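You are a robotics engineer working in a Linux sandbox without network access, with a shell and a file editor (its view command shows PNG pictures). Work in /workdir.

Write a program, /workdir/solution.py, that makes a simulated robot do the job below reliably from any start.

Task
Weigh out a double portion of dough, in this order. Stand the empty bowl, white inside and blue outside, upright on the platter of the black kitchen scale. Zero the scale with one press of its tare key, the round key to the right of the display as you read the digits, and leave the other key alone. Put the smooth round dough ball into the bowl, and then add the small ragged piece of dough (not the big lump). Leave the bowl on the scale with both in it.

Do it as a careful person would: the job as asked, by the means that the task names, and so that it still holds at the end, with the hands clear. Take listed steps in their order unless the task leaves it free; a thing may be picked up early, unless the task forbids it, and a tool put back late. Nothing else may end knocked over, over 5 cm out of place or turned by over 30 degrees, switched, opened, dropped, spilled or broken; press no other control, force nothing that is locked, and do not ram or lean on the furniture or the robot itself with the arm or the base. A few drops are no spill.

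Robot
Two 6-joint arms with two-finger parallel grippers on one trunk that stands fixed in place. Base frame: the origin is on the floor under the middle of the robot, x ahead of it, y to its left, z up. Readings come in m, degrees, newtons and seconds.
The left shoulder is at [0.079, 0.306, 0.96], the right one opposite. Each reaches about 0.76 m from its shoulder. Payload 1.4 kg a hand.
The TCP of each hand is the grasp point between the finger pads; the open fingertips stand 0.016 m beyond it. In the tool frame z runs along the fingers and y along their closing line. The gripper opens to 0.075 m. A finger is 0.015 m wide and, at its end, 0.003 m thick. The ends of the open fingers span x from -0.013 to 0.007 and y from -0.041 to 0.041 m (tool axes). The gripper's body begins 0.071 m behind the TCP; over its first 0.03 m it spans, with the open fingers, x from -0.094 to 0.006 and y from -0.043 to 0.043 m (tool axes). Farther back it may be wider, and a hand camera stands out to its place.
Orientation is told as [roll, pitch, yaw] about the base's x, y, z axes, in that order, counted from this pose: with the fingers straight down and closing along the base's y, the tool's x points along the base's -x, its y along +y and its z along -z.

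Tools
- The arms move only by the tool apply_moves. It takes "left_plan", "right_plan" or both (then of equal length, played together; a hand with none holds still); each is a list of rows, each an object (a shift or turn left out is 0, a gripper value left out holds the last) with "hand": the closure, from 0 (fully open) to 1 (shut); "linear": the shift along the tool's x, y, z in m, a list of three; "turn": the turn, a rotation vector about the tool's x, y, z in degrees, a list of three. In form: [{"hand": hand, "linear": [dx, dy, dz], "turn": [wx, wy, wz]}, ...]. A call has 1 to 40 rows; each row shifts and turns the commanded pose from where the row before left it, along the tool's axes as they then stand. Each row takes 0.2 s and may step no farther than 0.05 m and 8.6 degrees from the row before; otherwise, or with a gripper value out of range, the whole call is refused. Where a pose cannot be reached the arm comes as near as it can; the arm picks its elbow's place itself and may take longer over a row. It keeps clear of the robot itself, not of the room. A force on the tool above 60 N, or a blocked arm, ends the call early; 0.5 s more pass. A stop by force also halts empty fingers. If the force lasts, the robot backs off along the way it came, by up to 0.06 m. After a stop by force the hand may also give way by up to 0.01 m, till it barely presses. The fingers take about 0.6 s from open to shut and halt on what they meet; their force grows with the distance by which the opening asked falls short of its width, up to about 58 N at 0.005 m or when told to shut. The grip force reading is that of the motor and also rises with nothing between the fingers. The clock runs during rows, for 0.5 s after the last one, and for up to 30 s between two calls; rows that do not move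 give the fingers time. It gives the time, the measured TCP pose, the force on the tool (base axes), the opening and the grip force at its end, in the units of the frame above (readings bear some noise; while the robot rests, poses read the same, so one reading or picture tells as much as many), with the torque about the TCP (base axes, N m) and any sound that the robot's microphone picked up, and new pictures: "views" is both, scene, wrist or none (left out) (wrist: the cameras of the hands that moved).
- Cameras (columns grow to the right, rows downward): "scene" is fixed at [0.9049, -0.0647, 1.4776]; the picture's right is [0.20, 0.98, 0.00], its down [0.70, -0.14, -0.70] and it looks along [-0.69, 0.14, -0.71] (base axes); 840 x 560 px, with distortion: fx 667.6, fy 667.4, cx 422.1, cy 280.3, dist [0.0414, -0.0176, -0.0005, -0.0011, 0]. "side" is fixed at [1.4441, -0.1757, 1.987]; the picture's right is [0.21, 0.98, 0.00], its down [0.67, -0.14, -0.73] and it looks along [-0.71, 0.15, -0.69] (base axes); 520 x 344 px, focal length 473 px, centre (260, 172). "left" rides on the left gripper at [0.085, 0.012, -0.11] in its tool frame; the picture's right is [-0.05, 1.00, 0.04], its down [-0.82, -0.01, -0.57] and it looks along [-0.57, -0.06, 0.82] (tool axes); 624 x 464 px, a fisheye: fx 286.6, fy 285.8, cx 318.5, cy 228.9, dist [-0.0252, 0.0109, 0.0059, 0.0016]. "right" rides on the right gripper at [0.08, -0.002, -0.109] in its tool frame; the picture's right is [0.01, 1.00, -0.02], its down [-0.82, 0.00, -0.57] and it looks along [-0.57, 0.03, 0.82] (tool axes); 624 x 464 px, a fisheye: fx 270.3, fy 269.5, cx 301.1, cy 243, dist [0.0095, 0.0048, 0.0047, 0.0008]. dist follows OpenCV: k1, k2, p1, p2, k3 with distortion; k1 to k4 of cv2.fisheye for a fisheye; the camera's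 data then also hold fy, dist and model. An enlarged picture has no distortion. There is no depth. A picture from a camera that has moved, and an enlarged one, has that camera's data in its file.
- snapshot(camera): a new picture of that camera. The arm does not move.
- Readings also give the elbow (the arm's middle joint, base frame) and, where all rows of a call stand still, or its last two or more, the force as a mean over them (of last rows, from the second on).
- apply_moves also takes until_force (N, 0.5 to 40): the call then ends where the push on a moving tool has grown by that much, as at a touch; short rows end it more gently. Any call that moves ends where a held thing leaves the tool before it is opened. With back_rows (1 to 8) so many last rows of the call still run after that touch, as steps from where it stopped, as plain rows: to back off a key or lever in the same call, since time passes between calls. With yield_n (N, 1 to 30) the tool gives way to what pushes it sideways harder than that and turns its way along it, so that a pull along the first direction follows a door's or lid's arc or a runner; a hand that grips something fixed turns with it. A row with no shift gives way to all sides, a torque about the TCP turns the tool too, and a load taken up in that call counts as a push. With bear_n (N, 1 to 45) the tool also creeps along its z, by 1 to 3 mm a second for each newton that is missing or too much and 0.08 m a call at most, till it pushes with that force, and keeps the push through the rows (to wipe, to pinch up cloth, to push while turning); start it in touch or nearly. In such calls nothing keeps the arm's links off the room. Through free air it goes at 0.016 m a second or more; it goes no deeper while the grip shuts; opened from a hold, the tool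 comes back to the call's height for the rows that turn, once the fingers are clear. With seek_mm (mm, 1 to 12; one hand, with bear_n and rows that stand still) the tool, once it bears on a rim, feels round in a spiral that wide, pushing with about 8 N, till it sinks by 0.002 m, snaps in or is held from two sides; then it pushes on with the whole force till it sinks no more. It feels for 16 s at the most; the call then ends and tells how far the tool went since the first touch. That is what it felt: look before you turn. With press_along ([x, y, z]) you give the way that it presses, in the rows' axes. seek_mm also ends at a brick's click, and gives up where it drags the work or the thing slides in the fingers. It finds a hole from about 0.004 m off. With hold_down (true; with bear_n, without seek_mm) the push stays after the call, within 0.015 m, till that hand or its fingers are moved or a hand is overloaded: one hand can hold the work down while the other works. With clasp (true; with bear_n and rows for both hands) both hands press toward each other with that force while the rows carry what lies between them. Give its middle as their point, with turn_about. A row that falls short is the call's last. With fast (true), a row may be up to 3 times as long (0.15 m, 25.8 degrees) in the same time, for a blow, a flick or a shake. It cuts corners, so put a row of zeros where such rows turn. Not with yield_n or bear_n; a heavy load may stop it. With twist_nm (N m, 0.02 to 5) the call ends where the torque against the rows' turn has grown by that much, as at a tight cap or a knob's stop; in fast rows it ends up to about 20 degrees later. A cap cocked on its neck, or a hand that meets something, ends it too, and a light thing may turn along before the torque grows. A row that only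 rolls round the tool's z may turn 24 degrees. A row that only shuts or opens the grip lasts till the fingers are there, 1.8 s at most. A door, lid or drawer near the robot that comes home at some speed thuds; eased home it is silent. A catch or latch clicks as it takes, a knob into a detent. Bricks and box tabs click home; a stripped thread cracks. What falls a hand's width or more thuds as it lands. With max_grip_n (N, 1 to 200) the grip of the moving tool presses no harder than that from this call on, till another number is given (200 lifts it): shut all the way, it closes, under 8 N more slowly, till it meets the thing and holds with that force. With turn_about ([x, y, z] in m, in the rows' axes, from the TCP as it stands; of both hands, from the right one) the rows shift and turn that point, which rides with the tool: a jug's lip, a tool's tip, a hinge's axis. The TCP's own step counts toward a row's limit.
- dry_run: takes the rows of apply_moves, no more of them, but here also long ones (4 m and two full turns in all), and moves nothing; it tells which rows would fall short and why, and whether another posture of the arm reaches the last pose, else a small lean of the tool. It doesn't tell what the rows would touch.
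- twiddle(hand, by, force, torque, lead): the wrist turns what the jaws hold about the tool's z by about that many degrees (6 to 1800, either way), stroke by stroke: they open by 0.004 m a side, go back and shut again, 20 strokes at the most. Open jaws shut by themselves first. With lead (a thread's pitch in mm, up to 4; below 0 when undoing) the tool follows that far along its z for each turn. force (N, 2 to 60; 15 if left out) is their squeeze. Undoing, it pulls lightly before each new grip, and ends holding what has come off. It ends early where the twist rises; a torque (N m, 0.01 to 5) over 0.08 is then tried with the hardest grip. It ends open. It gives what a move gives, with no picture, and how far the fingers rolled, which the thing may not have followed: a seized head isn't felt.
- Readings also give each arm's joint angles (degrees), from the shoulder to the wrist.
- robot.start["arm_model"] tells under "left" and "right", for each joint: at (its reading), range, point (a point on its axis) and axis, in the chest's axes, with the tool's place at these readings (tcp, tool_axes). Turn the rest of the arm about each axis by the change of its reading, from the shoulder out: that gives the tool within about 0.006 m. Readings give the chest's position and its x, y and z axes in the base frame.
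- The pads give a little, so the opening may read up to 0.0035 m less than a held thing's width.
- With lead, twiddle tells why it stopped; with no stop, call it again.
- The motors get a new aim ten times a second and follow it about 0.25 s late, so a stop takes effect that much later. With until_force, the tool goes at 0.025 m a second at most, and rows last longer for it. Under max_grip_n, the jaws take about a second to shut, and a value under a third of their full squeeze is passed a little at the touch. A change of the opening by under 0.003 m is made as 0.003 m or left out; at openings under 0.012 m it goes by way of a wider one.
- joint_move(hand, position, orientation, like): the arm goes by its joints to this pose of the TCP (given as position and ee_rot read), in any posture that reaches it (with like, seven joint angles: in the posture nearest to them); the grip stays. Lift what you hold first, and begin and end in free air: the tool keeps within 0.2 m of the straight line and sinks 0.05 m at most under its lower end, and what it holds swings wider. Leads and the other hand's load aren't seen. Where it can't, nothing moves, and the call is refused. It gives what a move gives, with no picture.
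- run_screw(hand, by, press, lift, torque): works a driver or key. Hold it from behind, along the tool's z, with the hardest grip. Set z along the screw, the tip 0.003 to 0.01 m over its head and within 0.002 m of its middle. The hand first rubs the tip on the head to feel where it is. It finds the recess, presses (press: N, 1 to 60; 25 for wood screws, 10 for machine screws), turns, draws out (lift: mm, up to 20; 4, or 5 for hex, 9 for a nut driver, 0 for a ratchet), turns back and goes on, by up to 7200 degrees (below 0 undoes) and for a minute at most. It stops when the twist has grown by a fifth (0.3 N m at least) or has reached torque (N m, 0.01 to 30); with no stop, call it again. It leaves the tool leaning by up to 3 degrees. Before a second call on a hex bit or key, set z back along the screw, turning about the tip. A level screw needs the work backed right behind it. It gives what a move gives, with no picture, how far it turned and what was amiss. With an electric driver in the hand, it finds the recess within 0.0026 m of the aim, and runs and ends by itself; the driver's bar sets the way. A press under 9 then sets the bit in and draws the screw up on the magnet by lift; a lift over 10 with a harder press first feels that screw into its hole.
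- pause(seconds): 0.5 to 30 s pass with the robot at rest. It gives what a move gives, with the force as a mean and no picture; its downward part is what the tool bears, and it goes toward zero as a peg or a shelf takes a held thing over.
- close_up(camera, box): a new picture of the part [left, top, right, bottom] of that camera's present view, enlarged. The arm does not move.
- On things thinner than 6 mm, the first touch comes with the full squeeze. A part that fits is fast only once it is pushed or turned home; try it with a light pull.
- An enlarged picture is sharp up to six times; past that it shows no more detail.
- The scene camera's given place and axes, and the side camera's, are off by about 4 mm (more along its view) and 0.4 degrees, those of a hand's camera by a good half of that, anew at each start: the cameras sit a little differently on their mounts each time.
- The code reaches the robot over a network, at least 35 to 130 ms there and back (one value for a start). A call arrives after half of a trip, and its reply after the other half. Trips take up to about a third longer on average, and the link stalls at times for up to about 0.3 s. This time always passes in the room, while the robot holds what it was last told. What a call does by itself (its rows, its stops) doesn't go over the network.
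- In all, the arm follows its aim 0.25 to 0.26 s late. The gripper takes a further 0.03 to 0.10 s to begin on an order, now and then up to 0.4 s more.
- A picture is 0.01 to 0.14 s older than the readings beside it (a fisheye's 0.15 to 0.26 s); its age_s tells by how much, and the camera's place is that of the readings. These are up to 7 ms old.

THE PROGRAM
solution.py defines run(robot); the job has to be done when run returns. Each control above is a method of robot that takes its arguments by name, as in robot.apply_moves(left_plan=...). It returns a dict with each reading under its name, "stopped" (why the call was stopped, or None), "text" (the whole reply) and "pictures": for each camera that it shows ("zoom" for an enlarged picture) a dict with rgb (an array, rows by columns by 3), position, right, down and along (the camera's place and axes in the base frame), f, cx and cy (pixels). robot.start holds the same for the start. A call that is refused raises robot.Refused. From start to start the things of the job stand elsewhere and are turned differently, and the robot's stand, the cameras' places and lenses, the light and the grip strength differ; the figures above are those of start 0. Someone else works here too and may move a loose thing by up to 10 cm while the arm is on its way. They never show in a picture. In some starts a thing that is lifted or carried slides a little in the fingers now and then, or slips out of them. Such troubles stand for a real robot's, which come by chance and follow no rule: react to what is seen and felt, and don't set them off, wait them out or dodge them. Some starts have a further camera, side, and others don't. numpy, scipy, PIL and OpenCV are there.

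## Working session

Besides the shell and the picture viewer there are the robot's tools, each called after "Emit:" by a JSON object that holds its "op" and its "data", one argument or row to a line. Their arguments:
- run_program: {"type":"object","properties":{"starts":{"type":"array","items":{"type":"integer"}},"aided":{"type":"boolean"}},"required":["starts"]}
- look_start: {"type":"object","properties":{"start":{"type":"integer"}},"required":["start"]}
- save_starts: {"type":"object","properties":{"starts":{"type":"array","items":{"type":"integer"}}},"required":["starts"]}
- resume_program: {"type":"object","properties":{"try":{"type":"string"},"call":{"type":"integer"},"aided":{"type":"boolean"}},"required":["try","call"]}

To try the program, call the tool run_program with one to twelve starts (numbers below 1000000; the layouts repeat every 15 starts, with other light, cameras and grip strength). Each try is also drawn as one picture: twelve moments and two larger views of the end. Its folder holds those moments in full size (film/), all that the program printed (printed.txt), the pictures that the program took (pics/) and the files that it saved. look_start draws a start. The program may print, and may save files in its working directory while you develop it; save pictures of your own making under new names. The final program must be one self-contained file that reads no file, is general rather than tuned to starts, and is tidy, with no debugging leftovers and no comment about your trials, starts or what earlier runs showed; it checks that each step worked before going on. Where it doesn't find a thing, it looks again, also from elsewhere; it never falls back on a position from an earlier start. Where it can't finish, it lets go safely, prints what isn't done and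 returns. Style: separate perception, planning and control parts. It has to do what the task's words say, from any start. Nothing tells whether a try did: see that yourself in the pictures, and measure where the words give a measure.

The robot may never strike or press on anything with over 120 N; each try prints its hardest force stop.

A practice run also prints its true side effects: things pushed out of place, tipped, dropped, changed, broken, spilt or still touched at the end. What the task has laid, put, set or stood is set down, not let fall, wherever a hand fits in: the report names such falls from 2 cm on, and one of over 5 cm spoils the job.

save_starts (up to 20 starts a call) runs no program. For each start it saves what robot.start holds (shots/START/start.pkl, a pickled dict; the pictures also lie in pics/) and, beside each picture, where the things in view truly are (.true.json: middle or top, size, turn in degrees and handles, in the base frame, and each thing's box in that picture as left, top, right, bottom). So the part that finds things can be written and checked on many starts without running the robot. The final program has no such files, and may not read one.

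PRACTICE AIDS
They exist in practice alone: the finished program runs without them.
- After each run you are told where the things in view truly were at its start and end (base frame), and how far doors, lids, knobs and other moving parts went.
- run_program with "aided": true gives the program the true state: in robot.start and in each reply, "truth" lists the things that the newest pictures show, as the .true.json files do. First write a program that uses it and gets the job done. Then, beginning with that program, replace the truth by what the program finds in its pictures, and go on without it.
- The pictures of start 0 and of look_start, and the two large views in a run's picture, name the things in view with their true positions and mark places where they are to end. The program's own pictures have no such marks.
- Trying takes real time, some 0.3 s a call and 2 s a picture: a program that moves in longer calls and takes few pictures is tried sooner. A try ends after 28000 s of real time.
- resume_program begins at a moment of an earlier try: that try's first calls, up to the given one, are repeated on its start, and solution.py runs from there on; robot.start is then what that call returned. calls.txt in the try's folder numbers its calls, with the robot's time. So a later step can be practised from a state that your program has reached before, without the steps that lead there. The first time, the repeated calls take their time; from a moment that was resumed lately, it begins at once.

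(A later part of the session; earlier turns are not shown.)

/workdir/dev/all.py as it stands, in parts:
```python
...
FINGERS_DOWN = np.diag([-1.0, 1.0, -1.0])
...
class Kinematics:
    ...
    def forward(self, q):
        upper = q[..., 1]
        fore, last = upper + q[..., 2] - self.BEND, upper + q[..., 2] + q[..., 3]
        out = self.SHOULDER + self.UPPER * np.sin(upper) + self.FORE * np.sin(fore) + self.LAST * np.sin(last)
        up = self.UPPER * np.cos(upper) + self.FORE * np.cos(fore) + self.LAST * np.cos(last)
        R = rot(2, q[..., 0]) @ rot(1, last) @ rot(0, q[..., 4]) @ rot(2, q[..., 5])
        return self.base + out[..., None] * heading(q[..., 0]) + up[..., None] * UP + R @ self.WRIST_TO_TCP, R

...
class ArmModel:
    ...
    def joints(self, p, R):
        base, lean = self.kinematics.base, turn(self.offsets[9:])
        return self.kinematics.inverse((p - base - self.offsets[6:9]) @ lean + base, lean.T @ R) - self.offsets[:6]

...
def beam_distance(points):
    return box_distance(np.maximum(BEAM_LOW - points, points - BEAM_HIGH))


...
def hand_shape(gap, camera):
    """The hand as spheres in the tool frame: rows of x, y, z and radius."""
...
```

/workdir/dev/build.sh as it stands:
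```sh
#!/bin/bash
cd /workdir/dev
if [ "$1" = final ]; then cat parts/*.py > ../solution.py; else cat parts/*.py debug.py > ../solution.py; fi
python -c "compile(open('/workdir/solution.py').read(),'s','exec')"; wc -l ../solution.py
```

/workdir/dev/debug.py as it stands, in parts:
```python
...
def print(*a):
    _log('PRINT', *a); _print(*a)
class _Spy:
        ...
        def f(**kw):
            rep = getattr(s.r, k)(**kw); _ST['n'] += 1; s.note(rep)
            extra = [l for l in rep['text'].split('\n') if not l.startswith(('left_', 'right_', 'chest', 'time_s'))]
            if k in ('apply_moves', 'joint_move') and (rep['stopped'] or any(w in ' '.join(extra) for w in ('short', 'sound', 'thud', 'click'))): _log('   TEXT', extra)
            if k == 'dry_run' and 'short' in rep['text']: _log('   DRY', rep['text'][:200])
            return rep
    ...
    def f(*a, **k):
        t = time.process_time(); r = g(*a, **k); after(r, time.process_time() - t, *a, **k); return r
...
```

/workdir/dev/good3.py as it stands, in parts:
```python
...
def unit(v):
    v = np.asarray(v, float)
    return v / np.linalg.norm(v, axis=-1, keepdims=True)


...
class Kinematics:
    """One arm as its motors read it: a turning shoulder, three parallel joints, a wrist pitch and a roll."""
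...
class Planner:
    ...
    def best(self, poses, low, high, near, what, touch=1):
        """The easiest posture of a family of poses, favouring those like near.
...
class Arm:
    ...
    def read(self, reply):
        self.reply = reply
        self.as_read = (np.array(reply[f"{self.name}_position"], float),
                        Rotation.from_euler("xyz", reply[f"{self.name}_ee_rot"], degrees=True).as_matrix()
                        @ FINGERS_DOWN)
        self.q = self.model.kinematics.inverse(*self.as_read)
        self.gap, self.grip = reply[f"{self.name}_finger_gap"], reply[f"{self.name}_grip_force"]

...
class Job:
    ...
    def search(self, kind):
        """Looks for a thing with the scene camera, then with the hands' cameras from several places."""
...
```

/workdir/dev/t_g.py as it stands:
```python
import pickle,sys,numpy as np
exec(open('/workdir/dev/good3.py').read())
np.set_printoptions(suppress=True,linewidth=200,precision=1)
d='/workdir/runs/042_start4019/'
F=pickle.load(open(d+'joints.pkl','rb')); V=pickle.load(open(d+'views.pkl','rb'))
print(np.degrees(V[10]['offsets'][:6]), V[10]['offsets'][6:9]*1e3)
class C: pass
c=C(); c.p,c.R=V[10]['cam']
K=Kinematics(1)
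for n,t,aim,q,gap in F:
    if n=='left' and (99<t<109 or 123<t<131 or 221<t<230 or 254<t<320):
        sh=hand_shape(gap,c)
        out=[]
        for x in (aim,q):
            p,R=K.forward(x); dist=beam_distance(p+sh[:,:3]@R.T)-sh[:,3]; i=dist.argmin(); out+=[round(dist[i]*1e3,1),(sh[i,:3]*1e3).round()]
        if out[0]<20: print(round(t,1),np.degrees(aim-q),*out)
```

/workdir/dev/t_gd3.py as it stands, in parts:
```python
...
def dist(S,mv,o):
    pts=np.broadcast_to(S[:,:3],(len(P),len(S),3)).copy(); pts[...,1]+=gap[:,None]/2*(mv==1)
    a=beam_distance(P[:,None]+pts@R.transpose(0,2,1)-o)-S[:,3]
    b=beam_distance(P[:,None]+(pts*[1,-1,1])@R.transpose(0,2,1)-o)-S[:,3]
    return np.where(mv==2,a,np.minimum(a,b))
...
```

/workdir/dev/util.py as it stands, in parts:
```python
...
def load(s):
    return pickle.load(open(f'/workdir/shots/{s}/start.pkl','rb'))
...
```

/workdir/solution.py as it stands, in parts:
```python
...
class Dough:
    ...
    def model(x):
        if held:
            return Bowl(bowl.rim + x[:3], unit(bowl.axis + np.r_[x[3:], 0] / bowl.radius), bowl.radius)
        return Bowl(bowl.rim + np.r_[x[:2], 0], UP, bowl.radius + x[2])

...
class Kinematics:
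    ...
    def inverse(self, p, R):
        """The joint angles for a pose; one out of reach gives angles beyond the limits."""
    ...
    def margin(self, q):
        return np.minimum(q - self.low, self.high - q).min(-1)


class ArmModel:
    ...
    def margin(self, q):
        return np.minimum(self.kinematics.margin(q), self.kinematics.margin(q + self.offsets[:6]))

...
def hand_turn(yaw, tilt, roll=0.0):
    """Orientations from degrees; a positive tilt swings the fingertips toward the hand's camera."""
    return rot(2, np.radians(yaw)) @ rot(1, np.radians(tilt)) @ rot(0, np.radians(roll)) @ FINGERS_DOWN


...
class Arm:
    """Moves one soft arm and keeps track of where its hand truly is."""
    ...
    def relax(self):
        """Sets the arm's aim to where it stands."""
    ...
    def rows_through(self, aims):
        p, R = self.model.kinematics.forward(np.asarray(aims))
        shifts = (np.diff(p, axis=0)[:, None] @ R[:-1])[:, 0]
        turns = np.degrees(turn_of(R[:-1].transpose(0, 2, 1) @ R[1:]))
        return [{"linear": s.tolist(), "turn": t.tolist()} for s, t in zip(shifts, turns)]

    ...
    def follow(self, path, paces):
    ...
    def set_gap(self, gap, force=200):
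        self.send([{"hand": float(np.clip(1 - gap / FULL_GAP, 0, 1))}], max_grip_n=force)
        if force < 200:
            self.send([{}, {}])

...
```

```bash
cd /workdir/dev; cat >> t_g.py <<'E'
print()
for T,miss in ((108.4,[14.9,-.1,3.6]),(130.8,[12.4,.3,2.2]),(229.3,[14.8,6.9,2.2]),(262.2,[8.6,-.1,5.7]),(293.0,[7.5,-.2,4.3]),(331.7,[5.6,2.5,4.6])):
    n,t,aim,q,gap=[f for f in F if abs(f[1]-T)<.06][-1]
    sh=hand_shape(gap,c); p,R=K.forward(aim); o=[]
    for s in np.linspace(0,1,5):
        P=p-s*np.array(miss)/1e3+sh[:,:3]@R.T; dist=beam_distance(P)-sh[:,3]; i=dist.argmin()
        o.append('%.1f%s@%s'%(dist[i]*1e3,(sh[i,:3]*1e3).round().astype(int).tolist(),((P[i]-[.16,0,.8])[::2]*1e3).round().astype(int).tolist()))
    print(T,*o)
E
python t_g.py | tail -6
```

```text
108.4 7.5[7, 45, -53]@[4, -7] 7.5[7, 45, -53]@[0, -7] 5.9[64, 7, -117]@[8, 69] 2.9[64, 7, -117]@[5, 68] 0.8[64, 7, -117]@[1, 67]
130.8 6.1[7, 45, -53]@[0, -6] 6.2[64, 7, -117]@[8, 69] 4.0[64, 7, -117]@[5, 69] 2.3[64, 7, -117]@[2, 68] -0.5[56, 6, -117]@[5, 63]
229.3 6.5[7, 44, -53]@[0, -7] 5.9[64, 7, -117]@[9, 68] 2.9[64, 7, -117]@[5, 67] 0.9[64, 7, -117]@[2, 67] -2.0[56, 6, -117]@[4, 62]
262.2 4.7[7, 44, -53]@[4, -3] 4.4[7, 44, -53]@[2, -4] 5.5[7, 44, -53]@[0, -6] 4.6[64, 7, -117]@[5, 69] 2.4[64, 7, -117]@[3, 68]
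293.0 5.0[7, 44, -53]@[-1, -5] 5.0[56, 6, -117]@[9, 66] 2.9[56, 6, -117]@[7, 65] 0.7[56, 6, -117]@[5, 64] -1.4[56, 6, -117]@[4, 63]
331.7 8.0[7, 44, -53]@[-4, -8] 9.1[64, 7, -117]@[11, 70] 7.3[64, 7, -117]@[10, 69] 5.5[64, 7, -117]@[9, 68] 3.7[64, 7, -117]@[7, 66]
```

```bash
cd /workdir/dev; cat > t_g2.py <<'E'
import pickle,sys,glob,os,numpy as np
exec(open('/workdir/dev/good3.py').read())
np.set_printoptions(suppress=True,linewidth=200,precision=1)
class C: pass
K=Kinematics(1)
for d in sorted(glob.glob('/workdir/runs/0[234]*_start*/')):
    if not os.path.exists(d+'joints.pkl') or int(d.split('/')[-2][:3])<26: continue
    st=int(d.split('start')[-1][:-1])
    if st%15 not in (3,6,14,2,7,5): continue
    try: F=pickle.load(open(d+'joints.pkl','rb')); V=pickle.load(open(d+'views.pkl','rb'))
    except: continue
    V=[v for v in V if v['pose'][0][1]>0]
    if not V or len(F[0])<5: continue
    c=C(); c.p,c.R=V[-1]['cam']; best=[(99,None)]*3
    for n,t,aim,q,gap in F:
        if n!='left': continue
        sh=hand_shape(gap,c); p,R=K.forward(aim); dist=beam_distance(p+sh[:,:3]@R.T)-sh[:,3]
        for k,m in enumerate((sh[:,3]==0,(sh[:,3]==.006)&(sh[:,0]>.02),sh[:,3]==.005)):
            i=np.where(m,dist,9).argmin()
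            if dist[i]*1e3<best[k][0]: best[k]=(round(float(dist[i]*1e3),1),(sh[i,:3]*1e3).round().astype(int).tolist())
    L=open(d+'log.txt').read()
    if best[1][0]<10 or 'DRY' in L: print(d.split('/')[-2],st%15,'cam',c.p*1e3,*best,'DRY',L.count('DRY'),'noget',L.count("don't get"))
E
python t_g2.py; grep -n "rides on the left\|\"left\"" /workdir/runs/042_start4019/*.txt | head -3; ls /workdir/runs/042_start4019/ /workdir/runs/042_start4019/pics | head -30
```

```text
029_start20 5 cam [  88.5    8.2 -109.1] (15.0, [7, -44, -53]) (9.4, [63, 7, -118]) (10.2, [96, 17, -107]) DRY 0 noget 0
029_start22 7 cam [  79.2   11.1 -105.1] (8.2, [7, 44, -53]) (12.1, [71, 10, -113]) (7.3, [88, 4, -102]) DRY 4 noget 0
029_start29 14 cam [  81.8   -0.1 -105.1] (12.4, [7, 45, -53]) (0.4, [56, 1, -114]) (5.9, [89, 8, -103]) DRY 0 noget 0
029_start44 14 cam [  84.1    8.4 -106.7] (9.1, [7, 45, -53]) (-3.0, [53, 6, -116]) (5.7, [94, 2, -105]) DRY 2 noget 0
029_start48 3 cam [  73.8    6.7 -100.7] (10.5, [7, 44, -53]) (-0.1, [57, 5, -109]) (6.4, [83, 0, -98]) DRY 0 noget 0
029_start59 14 cam [  83.9   10.5 -109.4] (8.7, [7, 45, -53]) (-0.5, [61, 8, -118]) (9.7, [93, 4, -106]) DRY 1 noget 0
029_start74 14 cam [  80.1    8.  -106.3] (11.1, [7, 45, -53]) (1.1, [56, 6, -115]) (9.0, [77, -1, -113]) DRY 0 noget 0
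030_start36 6 cam [  77.3   12.1 -106.6] (13.3, [7, 44, -53]) (8.1, [61, 10, -115]) (8.6, [86, 5, -104]) DRY 0 noget 0
030_start37 7 cam [  76.8    7.1 -103.2] (7.6, [7, 45, -53]) (11.3, [76, 8, -112]) (4.5, [84, 16, -101]) DRY 4 noget 0
031_start51 6 cam [  81.2   10.1 -103.2] (11.7, [7, 42, -48]) (9.8, [65, 9, -111]) (10.7, [90, 4, -100]) DRY 0 noget 0
031_start52 7 cam [  85.2    4.3 -109.1] (13.6, [7, 45, -53]) (5.1, [62, 3, -117]) (7.0, [94, -2, -105]) DRY 0 noget 0
034_start63 3 cam [  84.3    2.  -108.7] (9.8, [7, 44, -53]) (6.8, [54, 2, -117]) (10.9, [92, 10, -105]) DRY 0 noget 0
036_start63 3 cam [  84.3    2.1 -108.5] (10.5, [7, 44, -53]) (5.0, [54, 2, -117]) (17.5, [92, 10, -105]) DRY 0 noget 0
036_start66 6 cam [  82.9    2.6 -106.5] (8.7, [7, 45, -53]) (8.3, [60, 2, -115]) (9.9, [91, -5, -104]) DRY 0 noget 0
036_start67 7 cam [  78.3    1.2 -110.2] (11.1, [7, 45, -53]) (7.6, [70, 2, -119]) (4.0, [86, 9, -107]) DRY 2 noget 0
036_start74 14 cam [  80.5    7.7 -106.2] (8.0, [7, 43, -48]) (-4.1, [56, 6, -115]) (5.9, [87, 17, -104]) DRY 5 noget 0
036_start78 3 cam [  81.     9.8 -107.7] (11.6, [7, 45, -53]) (5.5, [56, 8, -117]) (12.2, [89, 18, -105]) DRY 0 noget 0
038_start77 2 cam [  86.5    3.8 -106. ] (16.9, [7, 31, -20]) (9.8, [47, 3, -115]) (14.9, [94, 13, -103]) DRY 0 noget 0
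039_start82 7 cam [  84.2    7.7 -104.5] (10.9, [7, 44, -53]) (10.8, [76, 7, -113]) (6.9, [92, 16, -102]) DRY 4 noget 0
039_start89 14 cam [  89.6    5.8 -114.1] (7.5, [7, 45, -53]) (6.6, [65, 4, -123]) (11.8, [98, -2, -111]) DRY 6 noget 0
039_start93 3 cam [  83.4    6.1 -109.1] (9.6, [7, 45, -53]) (6.4, [53, 4, -118]) (10.2, [91, 14, -106]) DRY 0 noget 0
040_start3003 3 cam [  89.3   14.7 -110.4] (10.2, [7, 44, -53]) (4.2, [52, 9, -119]) (14.6, [97, 23, -108]) DRY 0 noget 0
040_start3007 7 cam [  83.6    6.5 -108.2] (12.0, [7, 44, -53]) (12.9, [75, 6, -117]) (9.1, [92, -1, -105]) DRY 4 noget 0
040_start3014 14 cam [  80.4    7.6 -108.1] (5.3, [7, 45, -53]) (5.9, [55, 6, -117]) (6.6, [89, 0, -106]) DRY 20 noget 2
042_start3014 14 cam [  80.8    7.5 -107.7] (8.1, [7, 45, -53]) (3.7, [64, 6, -117]) (7.2, [90, 0, -106]) DRY 3 noget 0
042_start4008 3 cam [  85.8   12.6 -104.1] (9.4, [7, 44, -53]) (1.9, [54, 9, -113]) (12.8, [93, 22, -102]) DRY 0 noget 0
042_start4019 14 cam [  89.1    8.7 -108.9] (4.7, [7, 44, -53]) (6.5, [64, 7, -118]) (8.5, [98, 1, -107]) DRY 26 noget 3
/workdir/runs/042_start4019/:
calls.txt
film
film.png
grip.pkl
joints.pkl
log.txt
pics
printed.txt
solution.py
views.pkl

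/workdir/runs/042_start4019/pics:
000_left.json
000_left.png
000_right.json
000_right.png
000_scene.json
000_scene.png
000_side.json
000_side.png
001_left.json
001_left.png
006_scene.json
006_scene.png
007_scene.json
007_scene.png
013_right.json
013_right.png
016_right.json
```

```bash
cd /workdir/dev; cat > t_g3.py <<'E'
import pickle,sys,glob,os,numpy as np
exec(open('/workdir/dev/good3.py').read())
np.set_printoptions(suppress=True,linewidth=200,precision=1)
class C: pass
K=Kinematics(1)
for d in sorted(glob.glob('/workdir/runs/0[234]*_start*/')):
    if not os.path.exists(d+'joints.pkl') or int(d.split('/')[-2][:3])<26: continue
    L=open(d+'log.txt').read().split('\n')
    if not any('DRY' in l for l in L): continue
    F=pickle.load(open(d+'joints.pkl','rb')); V=pickle.load(open(d+'views.pkl','rb'))
    V=[v for v in V if v['pose'][0][1]>0]
    if not V or len(F[0])<5: continue
    c=C(); c.p,c.R=V[-1]['cam']
    for k,l in enumerate(L):
        if 'arrived' in l and 'DRY' in L[k-1] and "body" in L[k-1]:
            T=float(l.split()[0]); miss=np.array(l.split('[')[1].split(']')[0].split(),float)
            n,t,aim,q,gap=[f for f in F if abs(f[1]-T)<.06][-1]
            sh=hand_shape(gap,c); p,R=K.forward(aim); o=[]
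            for m in (sh[:,3]==0,sh[:,3]==.008,sh[:,3]==.005):
                s=''
                for a in (0,1):
                    P=p-a*.005*unit(miss)+sh[:,:3]@R.T; dist=beam_distance(P)-sh[:,3]; i=np.where(m,dist,9).argmin(); s+='%.1f '%(dist[i]*1e3)
                o.append(s+'@%s'%((P[i]-[.16,0,.8])[::2]*1e3).round().astype(int).tolist())
            print(d.split('/')[-2],T,miss,'|',' | '.join(o),re.search(r'short by [\d.]*',L[k-1])[0][9:])
E
python t_g3.py
```

```text
028_start0 54.7 [ 7.7 -4.5 -0.6] | 5.1 3.8 @[4, -1] | 70.7 66.4 @[74, 58] | 115.9 111.6 @[117, 57] 0.009
029_start22 115.6 [5.3 4.1 2.7] | 8.3 9.8 @[-1, -10] | 15.9 12.2 @[20, 8] | 7.3 5.3 @[-3, 70] 0.006
029_start44 140.9 [-0.6  0.2 -0.4] | 15.1 12.5 @[-7, -12] | 5.3 9.3 @[17, 3] | 5.7 8.4 @[-10, 73] 0.003
029_start59 112.1 [ 1.4  0.3 -0.8] | 12.4 10.0 @[-5, -10] | 15.5 11.2 @[19, 3] | 9.7 12.1 @[-34, 77] 0.008
030_start37 131.5 [8.2 5.  5.5] | 9.2 11.7 @[-4, -12] | 13.3 9.6 @[18, 6] | 4.5 2.0 @[-10, 67] 0.003
031_start43 131.8 [5.  1.6 4.8] | 7.0 10.1 @[-2, -10] | 14.7 11.2 @[19, 7] | 12.8 8.0 @[11, 67] 0.007
034_start57 146.7 [ 4.8 -0.6  6. ] | 8.0 11.9 @[-3, -12] | 14.6 11.5 @[19, 3] | 20.2 16.4 @[-23, 81] 0.006
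036_start67 120.9 [1.4 2.1 1.4] | 14.0 16.4 @[-7, -16] | 9.4 6.9 @[15, 2] | 4.6 2.1 @[-16, 67] 0.012
036_start74 114.1 [2.5 0.6 1.1] | 10.3 12.3 @[-14, -12] | 8.0 3.5 @[12, 1] | 7.4 5.4 @[-19, 70] 0.008
036_start74 149.9 [6.8 4.3 3.8] | 9.6 11.7 @[-8, -12] | 11.3 7.5 @[16, 5] | 8.4 6.3 @[-12, 71] 0.004
039_start82 129.1 [5.9 3.2 3.6] | 10.9 13.1 @[-2, -13] | 15.1 11.2 @[19, 5] | 6.9 4.5 @[-14, 70] 0.007
039_start89 152.0 [9.7 5.1 2.4] | 7.5 8.5 @[-3, -8] | 17.9 13.6 @[22, 6] | 14.2 13.2 @[-22, 78] 0.006
040_start3007 126.4 [5.4 2.6 3.7] | 12.0 14.6 @[-3, -15] | 14.6 10.8 @[19, 3] | 9.1 6.5 @[-3, 71] 0.005
040_start3011 121.2 [1.  1.  0.1] | 9.0 9.0 @[-10, -9] | 11.5 6.6 @[10, 7] | 15.0 14.7 @[-25, 80] 0.007
040_start3014 110.3 [12.7 -0.   2.7] | 5.9 6.9 @[-6, -7] | 16.1 11.2 @[19, 7] | 10.0 8.7 @[-2, 74] 0.006
040_start3014 132.6 [12.9  7.6  1.1] | 5.3 5.6 @[-4, -6] | 17.9 13.6 @[22, 8] | 8.8 8.2 @[1, 73] 0.007
040_start3014 156.3 [6.8 3.4 3.2] | 6.5 8.4 @[-7, -8] | 14.2 10.1 @[18, 5] | 12.3 10.4 @[-10, 75] 0.007
040_start3014 208.7 [8.2 4.6 4.9] | 6.2 8.1 @[-2, -8] | 19.1 15.2 @[23, 7] | 12.0 9.7 @[-6, 75] 0.005
042_start3014 110.9 [5.1 0.1 0.2] | 8.1 8.3 @[-5, -8] | 16.6 11.6 @[20, 5] | 8.7 8.5 @[-10, 74] 0.005
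042_start4019 108.4 [14.9 -0.1  3.6] | 7.5 7.7 @[-1, -8] | 21.3 16.5 @[24, 5] | 16.3 15.1 @[-17, 80] 0.005
042_start4019 130.8 [12.4  0.3  2.2] | 6.1 7.0 @[-5, -7] | 17.4 12.5 @[20, 7] | 14.7 13.8 @[-22, 79] 0.006
042_start4019 229.3 [14.8  6.9  2.2] | 6.5 7.2 @[-4, -7] | 17.7 13.3 @[21, 6] | 12.8 12.2 @[-19, 77] 0.008
042_start4019 262.2 [ 8.6 -0.1  5.7] | 4.7 5.4 @[0, -5] | 21.1 17.0 @[25, 7] | 19.8 17.0 @[-7, 82] 0.005
042_start4019 293.0 [ 7.5 -0.2  4.3] | 5.0 7.5 @[-5, -7] | 16.4 12.0 @[20, 5] | 18.4 15.9 @[-14, 81] 0.008
042_start4019 331.7 [5.6 2.5 4.6] | 8.0 11.0 @[-7, -11] | 12.5 8.8 @[17, 5] | 14.6 11.6 @[-14, 77] 0.007
```

```bash
cd /workdir/dev; ls; grep -ln "dry_run" *.py | head -20
```

```text
all.py
an.sh
build.sh
cam0.py
cands.pkl
core0.py
debug.py
e1.py
e2.py
e3.py
e4.py
e5.py
e6.py
e7.py
e8.py
e9.py
ed.py
good1.py
good2.py
good3.py
head.py
in.pkl
keep
lg.sh
mkds.py
mkin.py
mkstray.py
nd.pkl
nd.py
o0
o1
parts
parts_bak1
parts_bak2
parts_bak3
parts_bak4
parts_bak5
rd.pkl
sc.pkl
sg.py
si.py
st.py
stray.pkl
sur0.pkl
sur1.pkl
sv.py
t_77.py
t_c.py
t_c2.py
t_ch.py
t_cl.py
t_col.py
t_col2.py
t_colr.py
t_ct.py
t_d3.py
t_det.py
t_det2.py
t_do.py
t_dp.py
t_f1.py
t_f2.py
t_f3.py
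t_fin.py
t_fin2.py
t_g.py
t_g2.py
t_g3.py
t_gd.py
t_gd2.py
t_gd3.py
t_gd4.py
t_gd5.py
t_gd6.py
t_gd7.py
t_gd8.py
t_gd9.py
t_h.py
t_hold.py
t_in.py
t_in2.py
t_in3.py
t_in4.py
t_in5.py
t_in6.py
t_in7.py
t_j.py
t_l0.py
t_l1.py
t_mv.py
t_nd.py
t_nd2.py
t_nd3.py
t_p.py
t_r.py
t_r2.py
t_r3.py
t_r4.py
t_rd.py
t_rd2.py
t_reach.py
t_reg.py
t_rt.py
t_sc.py
t_sc2.py
t_sq.py
t_stray.py
t_stray2.py
t_stray3.py
t_stray4.py
t_stray5.py
t_sur.py
t_th.py
t_tn.py
t_tr.py
t_x.py
t_x2.py
util.py
x1.py
x2.py
all.py
debug.py
e6.py
e7.py
good1.py
good2.py
good3.py
```

```bash
cd /workdir/dev; cat e7.py; echo ----; cat t_gd9.py; echo ----; cat t_gd8.py | head -40; ls keep; ls /workdir/runs/*/*.pkl | grep -v "grip\|joints\|views" | head
```

```text
import pickle
def run(robot):
    arm=Arm(robot,'left'); K=arm.model.kinematics; arm.relax()
    rng=np.random.default_rng(1); out=[]; arm.set_gap(0.)
    while len(out)<120:
        last=np.radians(rng.uniform(225,275)); w=np.array([rng.uniform(.11,.135),rng.uniform(.02,.1),1.0]); pan=np.arctan2(w[1]-.3,w[0]-.06)
        R=rot(2,pan)@rot(1,last)@rot(0,np.radians(rng.uniform(-50,50)))@rot(2,np.radians(rng.uniform(-115,115)))
        P=w+R@K.WRIST_TO_TCP-np.arange(28)[:,None]*.003*UP
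        q=K.inverse(P,np.array([R]*28))
        ok=K.margin(q)>0
        if not ok[6:24].all(): continue
        q=q[ok]; P=P[ok]
        sh=hand_shape(0,arm.camera)
        if (beam_distance(P[-1]+.02*UP+sh[:,:3]@R.T)-sh[:,3]).min()<0.005: continue
        t=robot.dry_run(left_plan=arm.rows_through(np.r_[np.linspace(arm.aim,q[0],12),q[1:]]))['text']; m=re.search(r"short: rows? (\d+)",t)
        i=int(m[1])-11 if m else 99
        out.append(dict(i=i,q=q[np.clip(i,0,len(q)-1)],t=t))
    pickle.dump(out,open('guard.pkl','wb'))
----
from head import *
R=[]
for d in sorted(glob.glob('/workdir/runs/03[4689]*')+glob.glob('/workdir/runs/04*')):
    log=open(d+'/log.txt').read().split('\n'); ts=[float(x.split()[0]) for x in log if ' DRY left' in x and 'row 2' in x[:60]]
    if not ts: continue
    F=pickle.load(open(d+'/joints.pkl','rb')); L=looks(os.path.basename(d)); l=L[-1]; cam=tool_cam(0); cam.p,cam.R=l['cam']; m=ArmModel(1); last=0
    for t in ts:
        if t-last<6: continue
        last=t; f=[f for f in F if f[1]<=t+.01][-1]; aim,q,gap=f[2:]
        pl=Planner(m,cam,Room(.72),np.array([.3,-.4,1]),gap); p,Rm=m.kinematics.forward(aim); P=p+pl.shape[:,:3]@Rm.T
        c=beam_distance(P)-pl.guarded; k=c.argmin(); post=post_distance(P,np.array([.06,.3,.86]),0)-pl.shape[:,3]
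        pq,Rq=m.kinematics.forward(q); cq=(beam_distance(pq+pl.shape[:,:3]@Rq.T)-pl.guarded).min()
        print(d[-12:],t,'ypr',Rotation.from_matrix(Rm@FINGERS_DOWN).as_euler('ZYX',degrees=True).round(),'aim %.1f q %.1f'%(c[k]*1e3,cq*1e3),(pl.shape[k,:3]*1e3).round(),'post %.0f'%(post.min()*1e3),'gap',gap,(p*1e3).round())
----
s=open('t_gd6.py').read().split('for i,k in enumerate(PP')[0].replace("cam=tool_cam(0)","cam=tool_cam(0); cam.p=np.array([0.0884,0.0118,-0.1172])")
exec(s)
m=A[:,:4].min(1)>.0135
P=np.array([d[1] for d in D]); R=np.array([d[2] for d in D]); print(m.sum(), cam.p-.011*cam.R[:,2])
def dd(x): return np.array([beam_distance(P+R@x[:3])-x[3], beam_distance(P[:,None]+np.linspace(x[:3],[-.015,x[4],x[5]],30)@R.transpose(0,2,1)).min(1)-x[6]])
def res(x):
    d=dd(x).min(0); return np.r_[d[m],np.minimum(d[~m],0),.05*(x-x0)]
x0=np.array([.094,.012,-.126,.02,0,-.126,.012])
r=least_squares(res,x0,x_scale=.001,loss='cauchy',f_scale=.002); print(r.x*1e3); d=dd(r.x)[:,m]
for i in (0,1): k=d.argmin(0)==i; print(k.sum(),k.any() and np.percentile(d[i,k],[0,5,25,50,75,95,100])*1e3)
015_start10.pkl
015_start14.pkl
015_start2.pkl
015_start21.pkl
015_start3.pkl
015_start5.pkl
020_start1.pkl
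020_start12.pkl
020_start3.pkl
020_start4.pkl
020_start7.pkl
020_start8.pkl
021_start1.pkl
021_start10.pkl
021_start11.pkl
021_start13.pkl
021_start2.pkl
021_start3.pkl
021_start5.pkl
021_start6.pkl
021_start7.pkl
021_start9.pkl
023_start14.pkl
023_start19.pkl
023_start26.pkl
023_start27.pkl
023_start29.pkl
023_start33.pkl
023_start42.pkl
023_start44.pkl
024_start0.pkl
024_start15.pkl
024_start29.pkl
024_start44.pkl
029_start16.pkl
029_start17.pkl
029_start20.pkl
029_start22.pkl
029_start23.pkl
029_start24.pkl
029_start25.pkl
029_start29.pkl
029_start44.pkl
029_start48.pkl
029_start59.pkl
029_start74.pkl
guard0.pkl
guard1.pkl
guard2.pkl
guardD.pkl
offsets.pk
/workdir/runs/003_start18/e1.pkl
/workdir/runs/005_start10/e2.pkl
/workdir/runs/005_start14/e2.pkl
/workdir/runs/005_start2/e2.pkl
/workdir/runs/006_start0/e3.pkl
/workdir/runs/006_start0/e3b.pkl
/workdir/runs/025_start0/guard.pkl
/workdir/runs/026_start0/guard.pkl
/workdir/runs/027_start0/guard.pkl
```

```bash
cd /workdir/dev; cat > e10.py <<'E'


import pickle
def run(robot):
    arm=Arm(robot,'left'); K=arm.model.kinematics; arm.relax(); arm.set_gap(0.041)
    arm.follow([K.inverse(np.array([.28,.3,.83]),hand_turn(35,30))],[.02])
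    rng=np.random.default_rng(1); out=[]
    while len(out)<260:
        ypr=rng.uniform([-10,22,-20],[70,46,25]); R=hand_turn(*ypr)
        P=np.array([.185,rng.uniform(.24,.36),rng.uniform(.715,.745)])-np.arange(32)[:,None]*[.002,0,0]
        q=K.inverse(P,np.array([R]*32))
        if (K.margin(q)<0).any(): continue
        sh=hand_shape(arm.gap,arm.camera)
        if (beam_distance(P[0]+sh[:,:3]@R.T)-sh[:,3]).min()<0.012 or ((sh[:,:3]@R.T)[:,2]-sh[:,3]).min()<-.024: continue
        q0=K.inverse(P[0]+[.07,0,0],R)
        t=robot.dry_run(left_plan=arm.rows_through(np.r_[np.linspace(arm.aim,q0,6),np.linspace(q0,q[0],4)[1:],q[1:]]))['text']; m=re.search(r"short: rows? (\d+)",t)
        i=int(m[1])-8 if m else 99
        out.append(dict(i=i,q=q[np.clip(i,0,31)],t=t,ypr=ypr,gap=arm.gap,cam=(arm.camera.p,arm.camera.R),mount=arm.mount))
    pickle.dump(out,open('guard.pkl','wb'))
E
cat parts/*.py e10.py > ../solution.py
```

```text
(no output)
```

Emit:
{"op": "run_program", "data": {
  "starts": [4019,3014],
  "aided": true
}}

```text
start 4019: the program ran to its end; ended at 25 s after 264 calls; force stops 0; side effects: none; picture: runs/043_start4019/film.png
truly, at the start (base frame, m): cereal bowl middle [0.435, -0.041, 0.747], turned -70.0 degrees; scale platter top [0.33, 0.13, 0.74], turned -154.0 degrees; tare key middle [0.243, 0.203, 0.734], slid to -0.0 (shut 0.0, open 0.002); dough ball middle [0.136, 0.281, 0.725]; torn dough piece middle [0.215, 0.342, 0.72]; power key middle [0.328, 0.244, 0.734], slid to -0.0 (shut 0.0, open 0.002); kitchen scale middle [0.317, 0.157, 0.727], turned -154.0 degrees; dough lump middle [0.39, 0.561, 0.739]; dough tray middle [0.416, 0.542, 0.721], turned 130.0 degrees
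truly, at the end (base frame, m): cereal bowl middle [0.435, -0.041, 0.747], turned -70.0 degrees; scale platter top [0.33, 0.13, 0.74], turned -154.0 degrees; tare key middle [0.243, 0.203, 0.734], slid to -0.0 (shut 0.0, open 0.002); dough ball middle [0.136, 0.281, 0.725]; torn dough piece middle [0.215, 0.342, 0.72]; power key middle [0.328, 0.244, 0.734], slid to -0.0 (shut 0.0, open 0.002); kitchen scale middle [0.317, 0.157, 0.727], turned -154.0 degrees; dough lump middle [0.39, 0.561, 0.739]; dough tray middle [0.416, 0.542, 0.721], turned 130.0 degrees
truly, parts that move: tare key slides from 0 (shut) to 2 (open) mm: -0 at the start, -0 to -0 on the way, -0 at the end; power key slides from 0 (shut) to 2 (open) mm: -0 at the start, -0 to -0 on the way, -0 at the end

start 3014: the program ran to its end; ended at 30 s after 264 calls; force stops 0; side effects: none; picture: runs/043_start3014/film.png
truly, at the start (base frame, m): cereal bowl middle [0.435, -0.041, 0.747], turned -70.0 degrees; scale platter top [0.33, 0.13, 0.74], turned -154.0 degrees; tare key middle [0.243, 0.203, 0.734], slid to -0.0 (shut 0.0, open 0.002); dough ball middle [0.136, 0.281, 0.725]; torn dough piece middle [0.215, 0.342, 0.72]; power key middle [0.328, 0.244, 0.734], slid to -0.0 (shut 0.0, open 0.002); dough lump middle [0.39, 0.561, 0.739]; dough tray middle [0.416, 0.542, 0.721], turned 130.0 degrees; kitchen scale middle [0.317, 0.157, 0.727], turned -154.0 degrees
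truly, at the end (base frame, m): cereal bowl middle [0.435, -0.041, 0.747], turned -70.0 degrees; scale platter top [0.33, 0.13, 0.74], turned -154.0 degrees; tare key middle [0.243, 0.203, 0.734], slid to -0.0 (shut 0.0, open 0.002); dough ball middle [0.136, 0.281, 0.725]; torn dough piece middle [0.215, 0.342, 0.72]; power key middle [0.328, 0.244, 0.734], slid to -0.0 (shut 0.0, open 0.002); kitchen scale middle [0.317, 0.157, 0.727], turned -154.0 degrees; dough lump middle [0.39, 0.561, 0.739]; dough tray middle [0.416, 0.542, 0.721], turned 130.0 degrees
truly, parts that move: tare key slides from 0 (shut) to 2 (open) mm: -0 at the start, -0 to -0 on the way, -0 at the end; power key slides from 0 (shut) to 2 (open) mm: -0 at the start, -0 to -0 on the way, -0 at the end
```

```bash
cd /workdir/dev; ./build.sh final; cp ../runs/043_start4019/guard.pkl keep/guardA.pkl; cp ../runs/043_start3014/guard.pkl keep/guardB.pkl; cat > t_g4.py <<'E'
import pickle,sys,glob,os,numpy as np,collections
exec(''.join(open(f).read() for f in sorted(glob.glob('/workdir/dev/parts/*.py'))))
np.set_printoptions(suppress=True,linewidth=200,precision=1)
class C: pass
K=Kinematics(1); DD={}
for nm in 'AB':
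    G=pickle.load(open('/workdir/dev/keep/guard%s.pkl'%nm,'rb'))
    c=C(); c.p,c.R=G[0]['cam']; gap=G[0]['gap']
    G=[g for g in G if 0<g['i']<40 and 'body' in g['t']]
    P,R=K.forward(np.array([g['q'] for g in G])); P=P+[.001,0,0]; DD[nm]=(P,R,c,gap,np.array([g['ypr'] for g in G]))
    if __name__=='__main__':
        print(nm,len(G),c.p*1e3,G[0]['mount']*1e3,gap)
        sh=hand_shape(gap,c); W=P[:,None]+sh[:,:3]@R.transpose(0,2,1); d=beam_distance(W)-sh[:,3]
        parts=np.array([d[:,m].min(1) for m in (sh[:,3]==0,sh[:,3]==.008,sh[:,3]==.005)]).T*1e3
        for k in range(3):
            m=parts.argmin(1)==k; print(k,m.sum(),m.any() and np.percentile(parts[m,k],[0,5,25,50,75,95,100]))
        o=np.argsort(-parts.min(1))[:14]
        for i in o: print(DD[nm][4][i],P[i]*1e3,parts[i])
E
python t_g4.py
```

```text
1835 ../solution.py
A 12 [  89.2    8.6 -108.6] [ 3.3 -0.3 -1.5] 0.0409
0 3 [3.1 3.1 3.1 3.2 4.2 5.  5.2]
1 8 [ 4.7  5.   6.   6.9  9.7 10.3 10.6]
2 1 [-0. -0. -0. -0. -0. -0. -0.]
[-8.5 35.7  2.5] [138.  315.5 741.4] [12.3 10.6 18.9]
[-9.1 26.9  6.9] [150.  309.2 739.7] [12.6  9.9 13.6]
[-5.8 36.9  8.3] [134.  359.9 733. ] [17.3  9.6 11.4]
[-9.1 36.3  4.7] [136.  329.3 740.8] [12.1  7.5 18.9]
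[-7.6 35.2  9.9] [138.  247.6 744.1] [ 8.5  6.3 21.7]
[-2.9 34.6 14. ] [134.  296.3 736.8] [ 9.5  6.2 12.9]
[-7.4 40.4  0.7] [126.  333.9 740.6] [14.1  5.4 17.8]
[-2.5 23.9 10.2] [148.  255.  743.7] [ 5.2  8.6 14.7]
[-6.1 32.5 13.6] [140.  264.6 743.5] [ 7.3  4.7 18.8]
[ 2.  24.5 18.4] [146.  312.9 744.3] [ 3.2  8.3 12.4]
[-1.1 26.8 13. ] [142.  337.7 742.8] [ 3.1  5.9 15. ]
[-4.1 39.9  9.2] [162.  258.  721.3] [44.9 44.6 -0. ]
B 7 [  80.8    7.8 -108.1] [ 1.8 -0.4  0.6] 0.041
0 0 False
1 5 [ 4.7  4.8  5.4  6.3  9.5 10.4 10.6]
2 2 [-5.8 -5.3 -3.1 -0.3  2.4  4.6  5.1]
[-8.5 35.7  2.5] [138.  315.5 741.4] [12.3 10.6 14.3]
[-9.1 36.3  4.7] [138.  329.3 740.8] [13.   9.5 13.7]
[-7.6 35.2  9.9] [138.  247.6 744.1] [ 8.5  6.3 15.9]
[-7.4 40.4  0.7] [126.  333.9 740.6] [14.1  5.4 12.2]
[-5.8 36.9  8.3] [132.  359.9 733. ] [16.6  8.   5.1]
[-6.1 32.5 13.6] [140.  264.6 743.5] [ 7.3  4.7 13.6]
[-4.1 39.9  9.2] [160.  258.  721.3] [43.8 42.8 -5.8]
```

```bash
cd /workdir/dev; python - <<'E'
import pickle,collections,numpy as np
G=pickle.load(open('keep/guardA.pkl','rb'))
print(collections.Counter(g['i'] for g in G))
for g in G[:4]: print(g['ypr'].round(),g['t'][:420])
E
```

```text
Counter({99: 248, 26: 2, 24: 2, 20: 1, 18: 1, 12: 1, 25: 1, 30: 1, 19: 1, 22: 1, 23: 1})
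[48. 35. -8.] every row is in reach
[31. 34. 14.] every row is in reach
[13. 27.  9.] every row is in reach
[43. 28. 15.] every row is in reach
```

```bash
cd /workdir/dev; cat > t_g5.py <<'E'
from t_g4 import *
G=pickle.load(open('keep/guardA.pkl','rb')); c=DD['A'][2]; sh=hand_shape(.041,c)
for g in G[:12]:
    P,R=K.forward(g['q']); d=beam_distance(P+sh[:,:3]@R.T)-sh[:,3]
    print(g['i'],g['ypr'].round(),P*1e3,np.array([d[m].min() for m in (sh[:,3]==0,sh[:,3]==.008,sh[:,3]==.005)])*1e3)
F=pickle.load(open('/workdir/runs/042_start4019/joints.pkl','rb'))
for T in (108.4,130.8,229.3,262.2,293,331.7):
    n,t,aim,q,gap=[f for f in F if abs(f[1]-T)<.06][-1]; P,R=K.forward(aim); print(P*1e3,Rotation.from_matrix(R@FINGERS_DOWN).as_euler('ZYX',degrees=True))
E
python t_g5.py; head -8 ../runs/043_start4019/calls.txt | cut -c1-200
```

```text
99 [48. 35. -8.] [123.  259.3 744.1] [  5.7 -15.1  18.4]
99 [31. 34. 14.] [123.  257.8 739.6] [  5.1 -10.1  15.6]
99 [13. 27.  9.] [123.  336.6 743.9] [  0.3 -11.   17.7]
99 [43. 28. 15.] [123.  265.4 739.9] [  1.6 -22.4  12.3]
99 [42. 32. 19.] [123.  315.9 739.3] [  2.4 -14.6  12.3]
99 [15. 31. 22.] [123.  264.1 744.6] [-4.5 -0.3 15.3]
99 [35. 31. 16.] [123.  312.6 740.8] [  1.7 -14.3  14.8]
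99 [ 5. 35.  0.] [123.  354.9 743.6] [ 8.7 -1.5 20.5]
99 [66. 30. 14.] [123.  247.8 720. ] [22.8 -0.4 -5.9]
99 [32. 33.  4.] [123.  265.6 738.4] [ 10.9 -13.2  15.4]
99 [57. 23. 17.] [123.  337.5 742.7] [ -4.1 -28.8  10.4]
99 [14. 42.  1.] [123.  272.8 723.6] [31.5 11.7  0.6]
[151.  289.6 739.2] [28.5 36.2 13.7]
[149.2 286.8 738.5] [29.6 34.4 14.3]
[150.4 289.5 737.3] [31.6 33.9 15.5]
[146.3 283.3 743. ] [23.1 36.6 14.7]
[139.9 282.  741.3] [20.3 37.2 13.8]
[159.7 296.8 737.9] [40.  31.8  9. ]
1 1.0 s joint_move
2 1.9 s apply_moves
3 2.0 s dry_run
4 5.0 s apply_moves
5 5.0 s dry_run
6 5.1 s dry_run
7 5.2 s dry_run
8 5.3 s dry_run
```

```bash
cd /workdir/dev; sed -i -e 's/np.arange(32)\[:,None\]\*\[.002,0,0\]/np.arange(18)[:,None]*[.004,0,0]/' -e 's/\[R\]\*32/[R]*18/' -e 's/np.clip(i,0,31)/np.clip(i,0,17)/' -e 's/np.array(\[.185,/np.array([rng.uniform(.184,.188),/' e10.py; cat parts/*.py e10.py > ../solution.py
```

```text
(no output)
```

Emit:
{"op": "run_program", "data": {
  "starts": [4019],
  "aided": true
}}

```text
start 4019: the program ran to its end; ended at 24 s after 264 calls; force stops 0; side effects: none; picture: runs/044_start4019/film.png
truly, at the start (base frame, m): cereal bowl middle [0.435, -0.041, 0.747], turned -70.0 degrees; scale platter top [0.33, 0.13, 0.74], turned -154.0 degrees; tare key middle [0.243, 0.203, 0.734], slid to -0.0 (shut 0.0, open 0.002); dough ball middle [0.136, 0.281, 0.725]; torn dough piece middle [0.215, 0.342, 0.72]; power key middle [0.328, 0.244, 0.734], slid to -0.0 (shut 0.0, open 0.002); kitchen scale middle [0.317, 0.157, 0.727], turned -154.0 degrees; dough lump middle [0.39, 0.561, 0.739]; dough tray middle [0.416, 0.542, 0.721], turned 130.0 degrees
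truly, at the end (base frame, m): cereal bowl middle [0.435, -0.041, 0.747], turned -70.0 degrees; scale platter top [0.33, 0.13, 0.74], turned -154.0 degrees; tare key middle [0.243, 0.203, 0.734], slid to -0.0 (shut 0.0, open 0.002); dough ball middle [0.136, 0.281, 0.725]; torn dough piece middle [0.215, 0.342, 0.72]; power key middle [0.328, 0.244, 0.734], slid to -0.0 (shut 0.0, open 0.002); kitchen scale middle [0.317, 0.157, 0.727], turned -154.0 degrees; dough lump middle [0.39, 0.561, 0.739]; dough tray middle [0.416, 0.542, 0.721], turned 130.0 degrees
truly, parts that move: tare key slides from 0 (shut) to 2 (open) mm: -0 at the start, -0 to -0 on the way, -0 at the end; power key slides from 0 (shut) to 2 (open) mm: -0 at the start, -0 to -0 on the way, -0 at the end
```

```bash
cd /workdir/dev; ./build.sh final; cp ../runs/044_start4019/guard.pkl keep/guardA.pkl; sed -i -e "s/for nm in 'AB'/for nm in 'A'/" -e "s/P=P+\[.001,0,0\]/P=P+np.array([float(re.search(r'short by ([\\\\d.]*)',g['t'])[1]) for g in G])[:,None]*[1,0,0]/" t_g4.py; python t_g4.py; python - <<'E'
import pickle,collections,re
G=pickle.load(open('keep/guardA.pkl','rb'))
print(collections.Counter((re.search(r'short by ([\d.]*)',g['t']) or [0,0])[1] for g in G)); print(G[1]['t'])
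E
```

```text
1835 ../solution.py
A 260 [  89.2    8.6 -108.6] [ 3.3 -0.3 -1.5] 0.0409
0 129 [ 2.4  3.3  4.9  6.3  8.7 12.2 14.4]
1 65 [ 2.1  3.4  6.9  9.4 11.1 12.5 13.4]
2 66 [-8.7 -5.5 -1.3  2.1  6.8 11.  11.6]
[29.1 41.5  4.2] [148.4 255.2 738.9] [14.4 14.8 16.5]
[23.1 36.  -6.7] [156.9 327.4 742.9] [13.9 13.4 17.9]
[30.3 40.4  3.4] [149.6 346.  738.4] [14.8 13.  16.1]
[22.1 41.8 -1.8] [145.5 255.9 741.1] [15.5 13.  17.4]
[62.3 36.9 16. ] [167.8 339.5 732.5] [12.8 13.9 14.9]
[12.4 36.1  0.2] [141.9 269.3 740.3] [12.6 13.5 17.5]
[24.6 40.6 -1.8] [151.6 260.2 743.6] [12.6 15.5 20.2]
[ 4.1 40.4 -0.9] [130.8 322.7 741.6] [13.3 12.5 18.5]
[-1.4 39.6 -4.6] [129.2 256.  739.2] [12.9 12.4 15. ]
[22.8 34.5 -3.1] [153.9 321.  738.8] [15.2 12.4 14.6]
[10.5 32.3 -6. ] [148.  278.5 741.9] [12.3 13.2 15.7]
[33.5 37.   6.2] [156.3 314.6 737.6] [12.3 16.4 15.9]
[68.  33.4 22.7] [163.9 348.  728.8] [12.2 12.7 15.3]
[-6.8 34.7  0.7] [141.2 317.  740.6] [12.2 15.  17.4]
Counter({'0.004': 193, '0.003': 44, '0.005': 16, '0.007': 5, '0.006': 2})
left hand would fall short: row 14, 15, 16, 17, 18, 19, 20, 21, 22, 23, 24, 25 (row 14: the arm would meet the robot's body; short by 0.004 m and 0.0 degrees; no clear posture reaches the last pose from here)
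```

```bash
cd /workdir/dev; cat > t_g6.py <<'E'
from t_g4 import *
G=[g for g in pickle.load(open('keep/guardA.pkl','rb'))]
P,R=K.forward(np.array([g['q'] for g in G])); sb=np.array([float(re.search(r'short by ([\d.]*)',g['t'])[1]) for g in G])
c=DD['A'][2]; gap=.0409; sh=hand_shape(gap,c)
for name,off in (('short',sb),('mid',0*sb+.002)):
    Q=P+off[:,None]*[1,0,0]
    def dist(pts): return beam_distance(Q[:,None]+np.r_[pts,pts*[1,-1,1]]@R.transpose(0,2,1)).min(1)
    def dd(x): return np.array([np.minimum(dist(np.linspace(x[:3],x[3:6],20)),dist(np.linspace(x[:3],[.007,gap/2+.007,-.011],20)))-x[6], beam_distance(Q+R@x[7:10])-x[10]])
    x0=np.array([.007,.0445,-.053,.006,.043,-.075,.005,*(c.p-.011*c.R[:,2]),.02])
    r=least_squares(lambda x:np.r_[dd(x).min(0),.1*(x-x0)],x0,x_scale=.001,loss='cauchy',f_scale=.002); d=dd(r.x)
    print(name,r.x*1e3,x0[7:10]*1e3)
    for i in (0,1): k=d.argmin(0)==i; print(k.sum(),k.any() and np.percentile(d[i,k],[0,5,25,50,75,95,100])*1e3)
E
python t_g6.py
```

```text
short [   1.9   40.2  -57.6    2.2   39.3  -69.8   10.8   84.9   15.2 -119.6   14.4] [  95.8    9.9 -117.2]
214 [-3.  -1.8 -0.8  0.   0.7  2.   4. ]
46 [-4.8 -2.6 -0.9 -0.1  1.1  3.9  5.3]
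mid [  12.6   46.5  -56.4   11.7   43.8  -77.5   -1.1   83.8   13.6 -120.6   14.3] [  95.8    9.9 -117.2]
217 [-2.  -1.4 -0.7 -0.1  0.7  2.   5.6]
43 [-4.8 -2.7 -1.1  0.1  1.   3.1  5.2]
```

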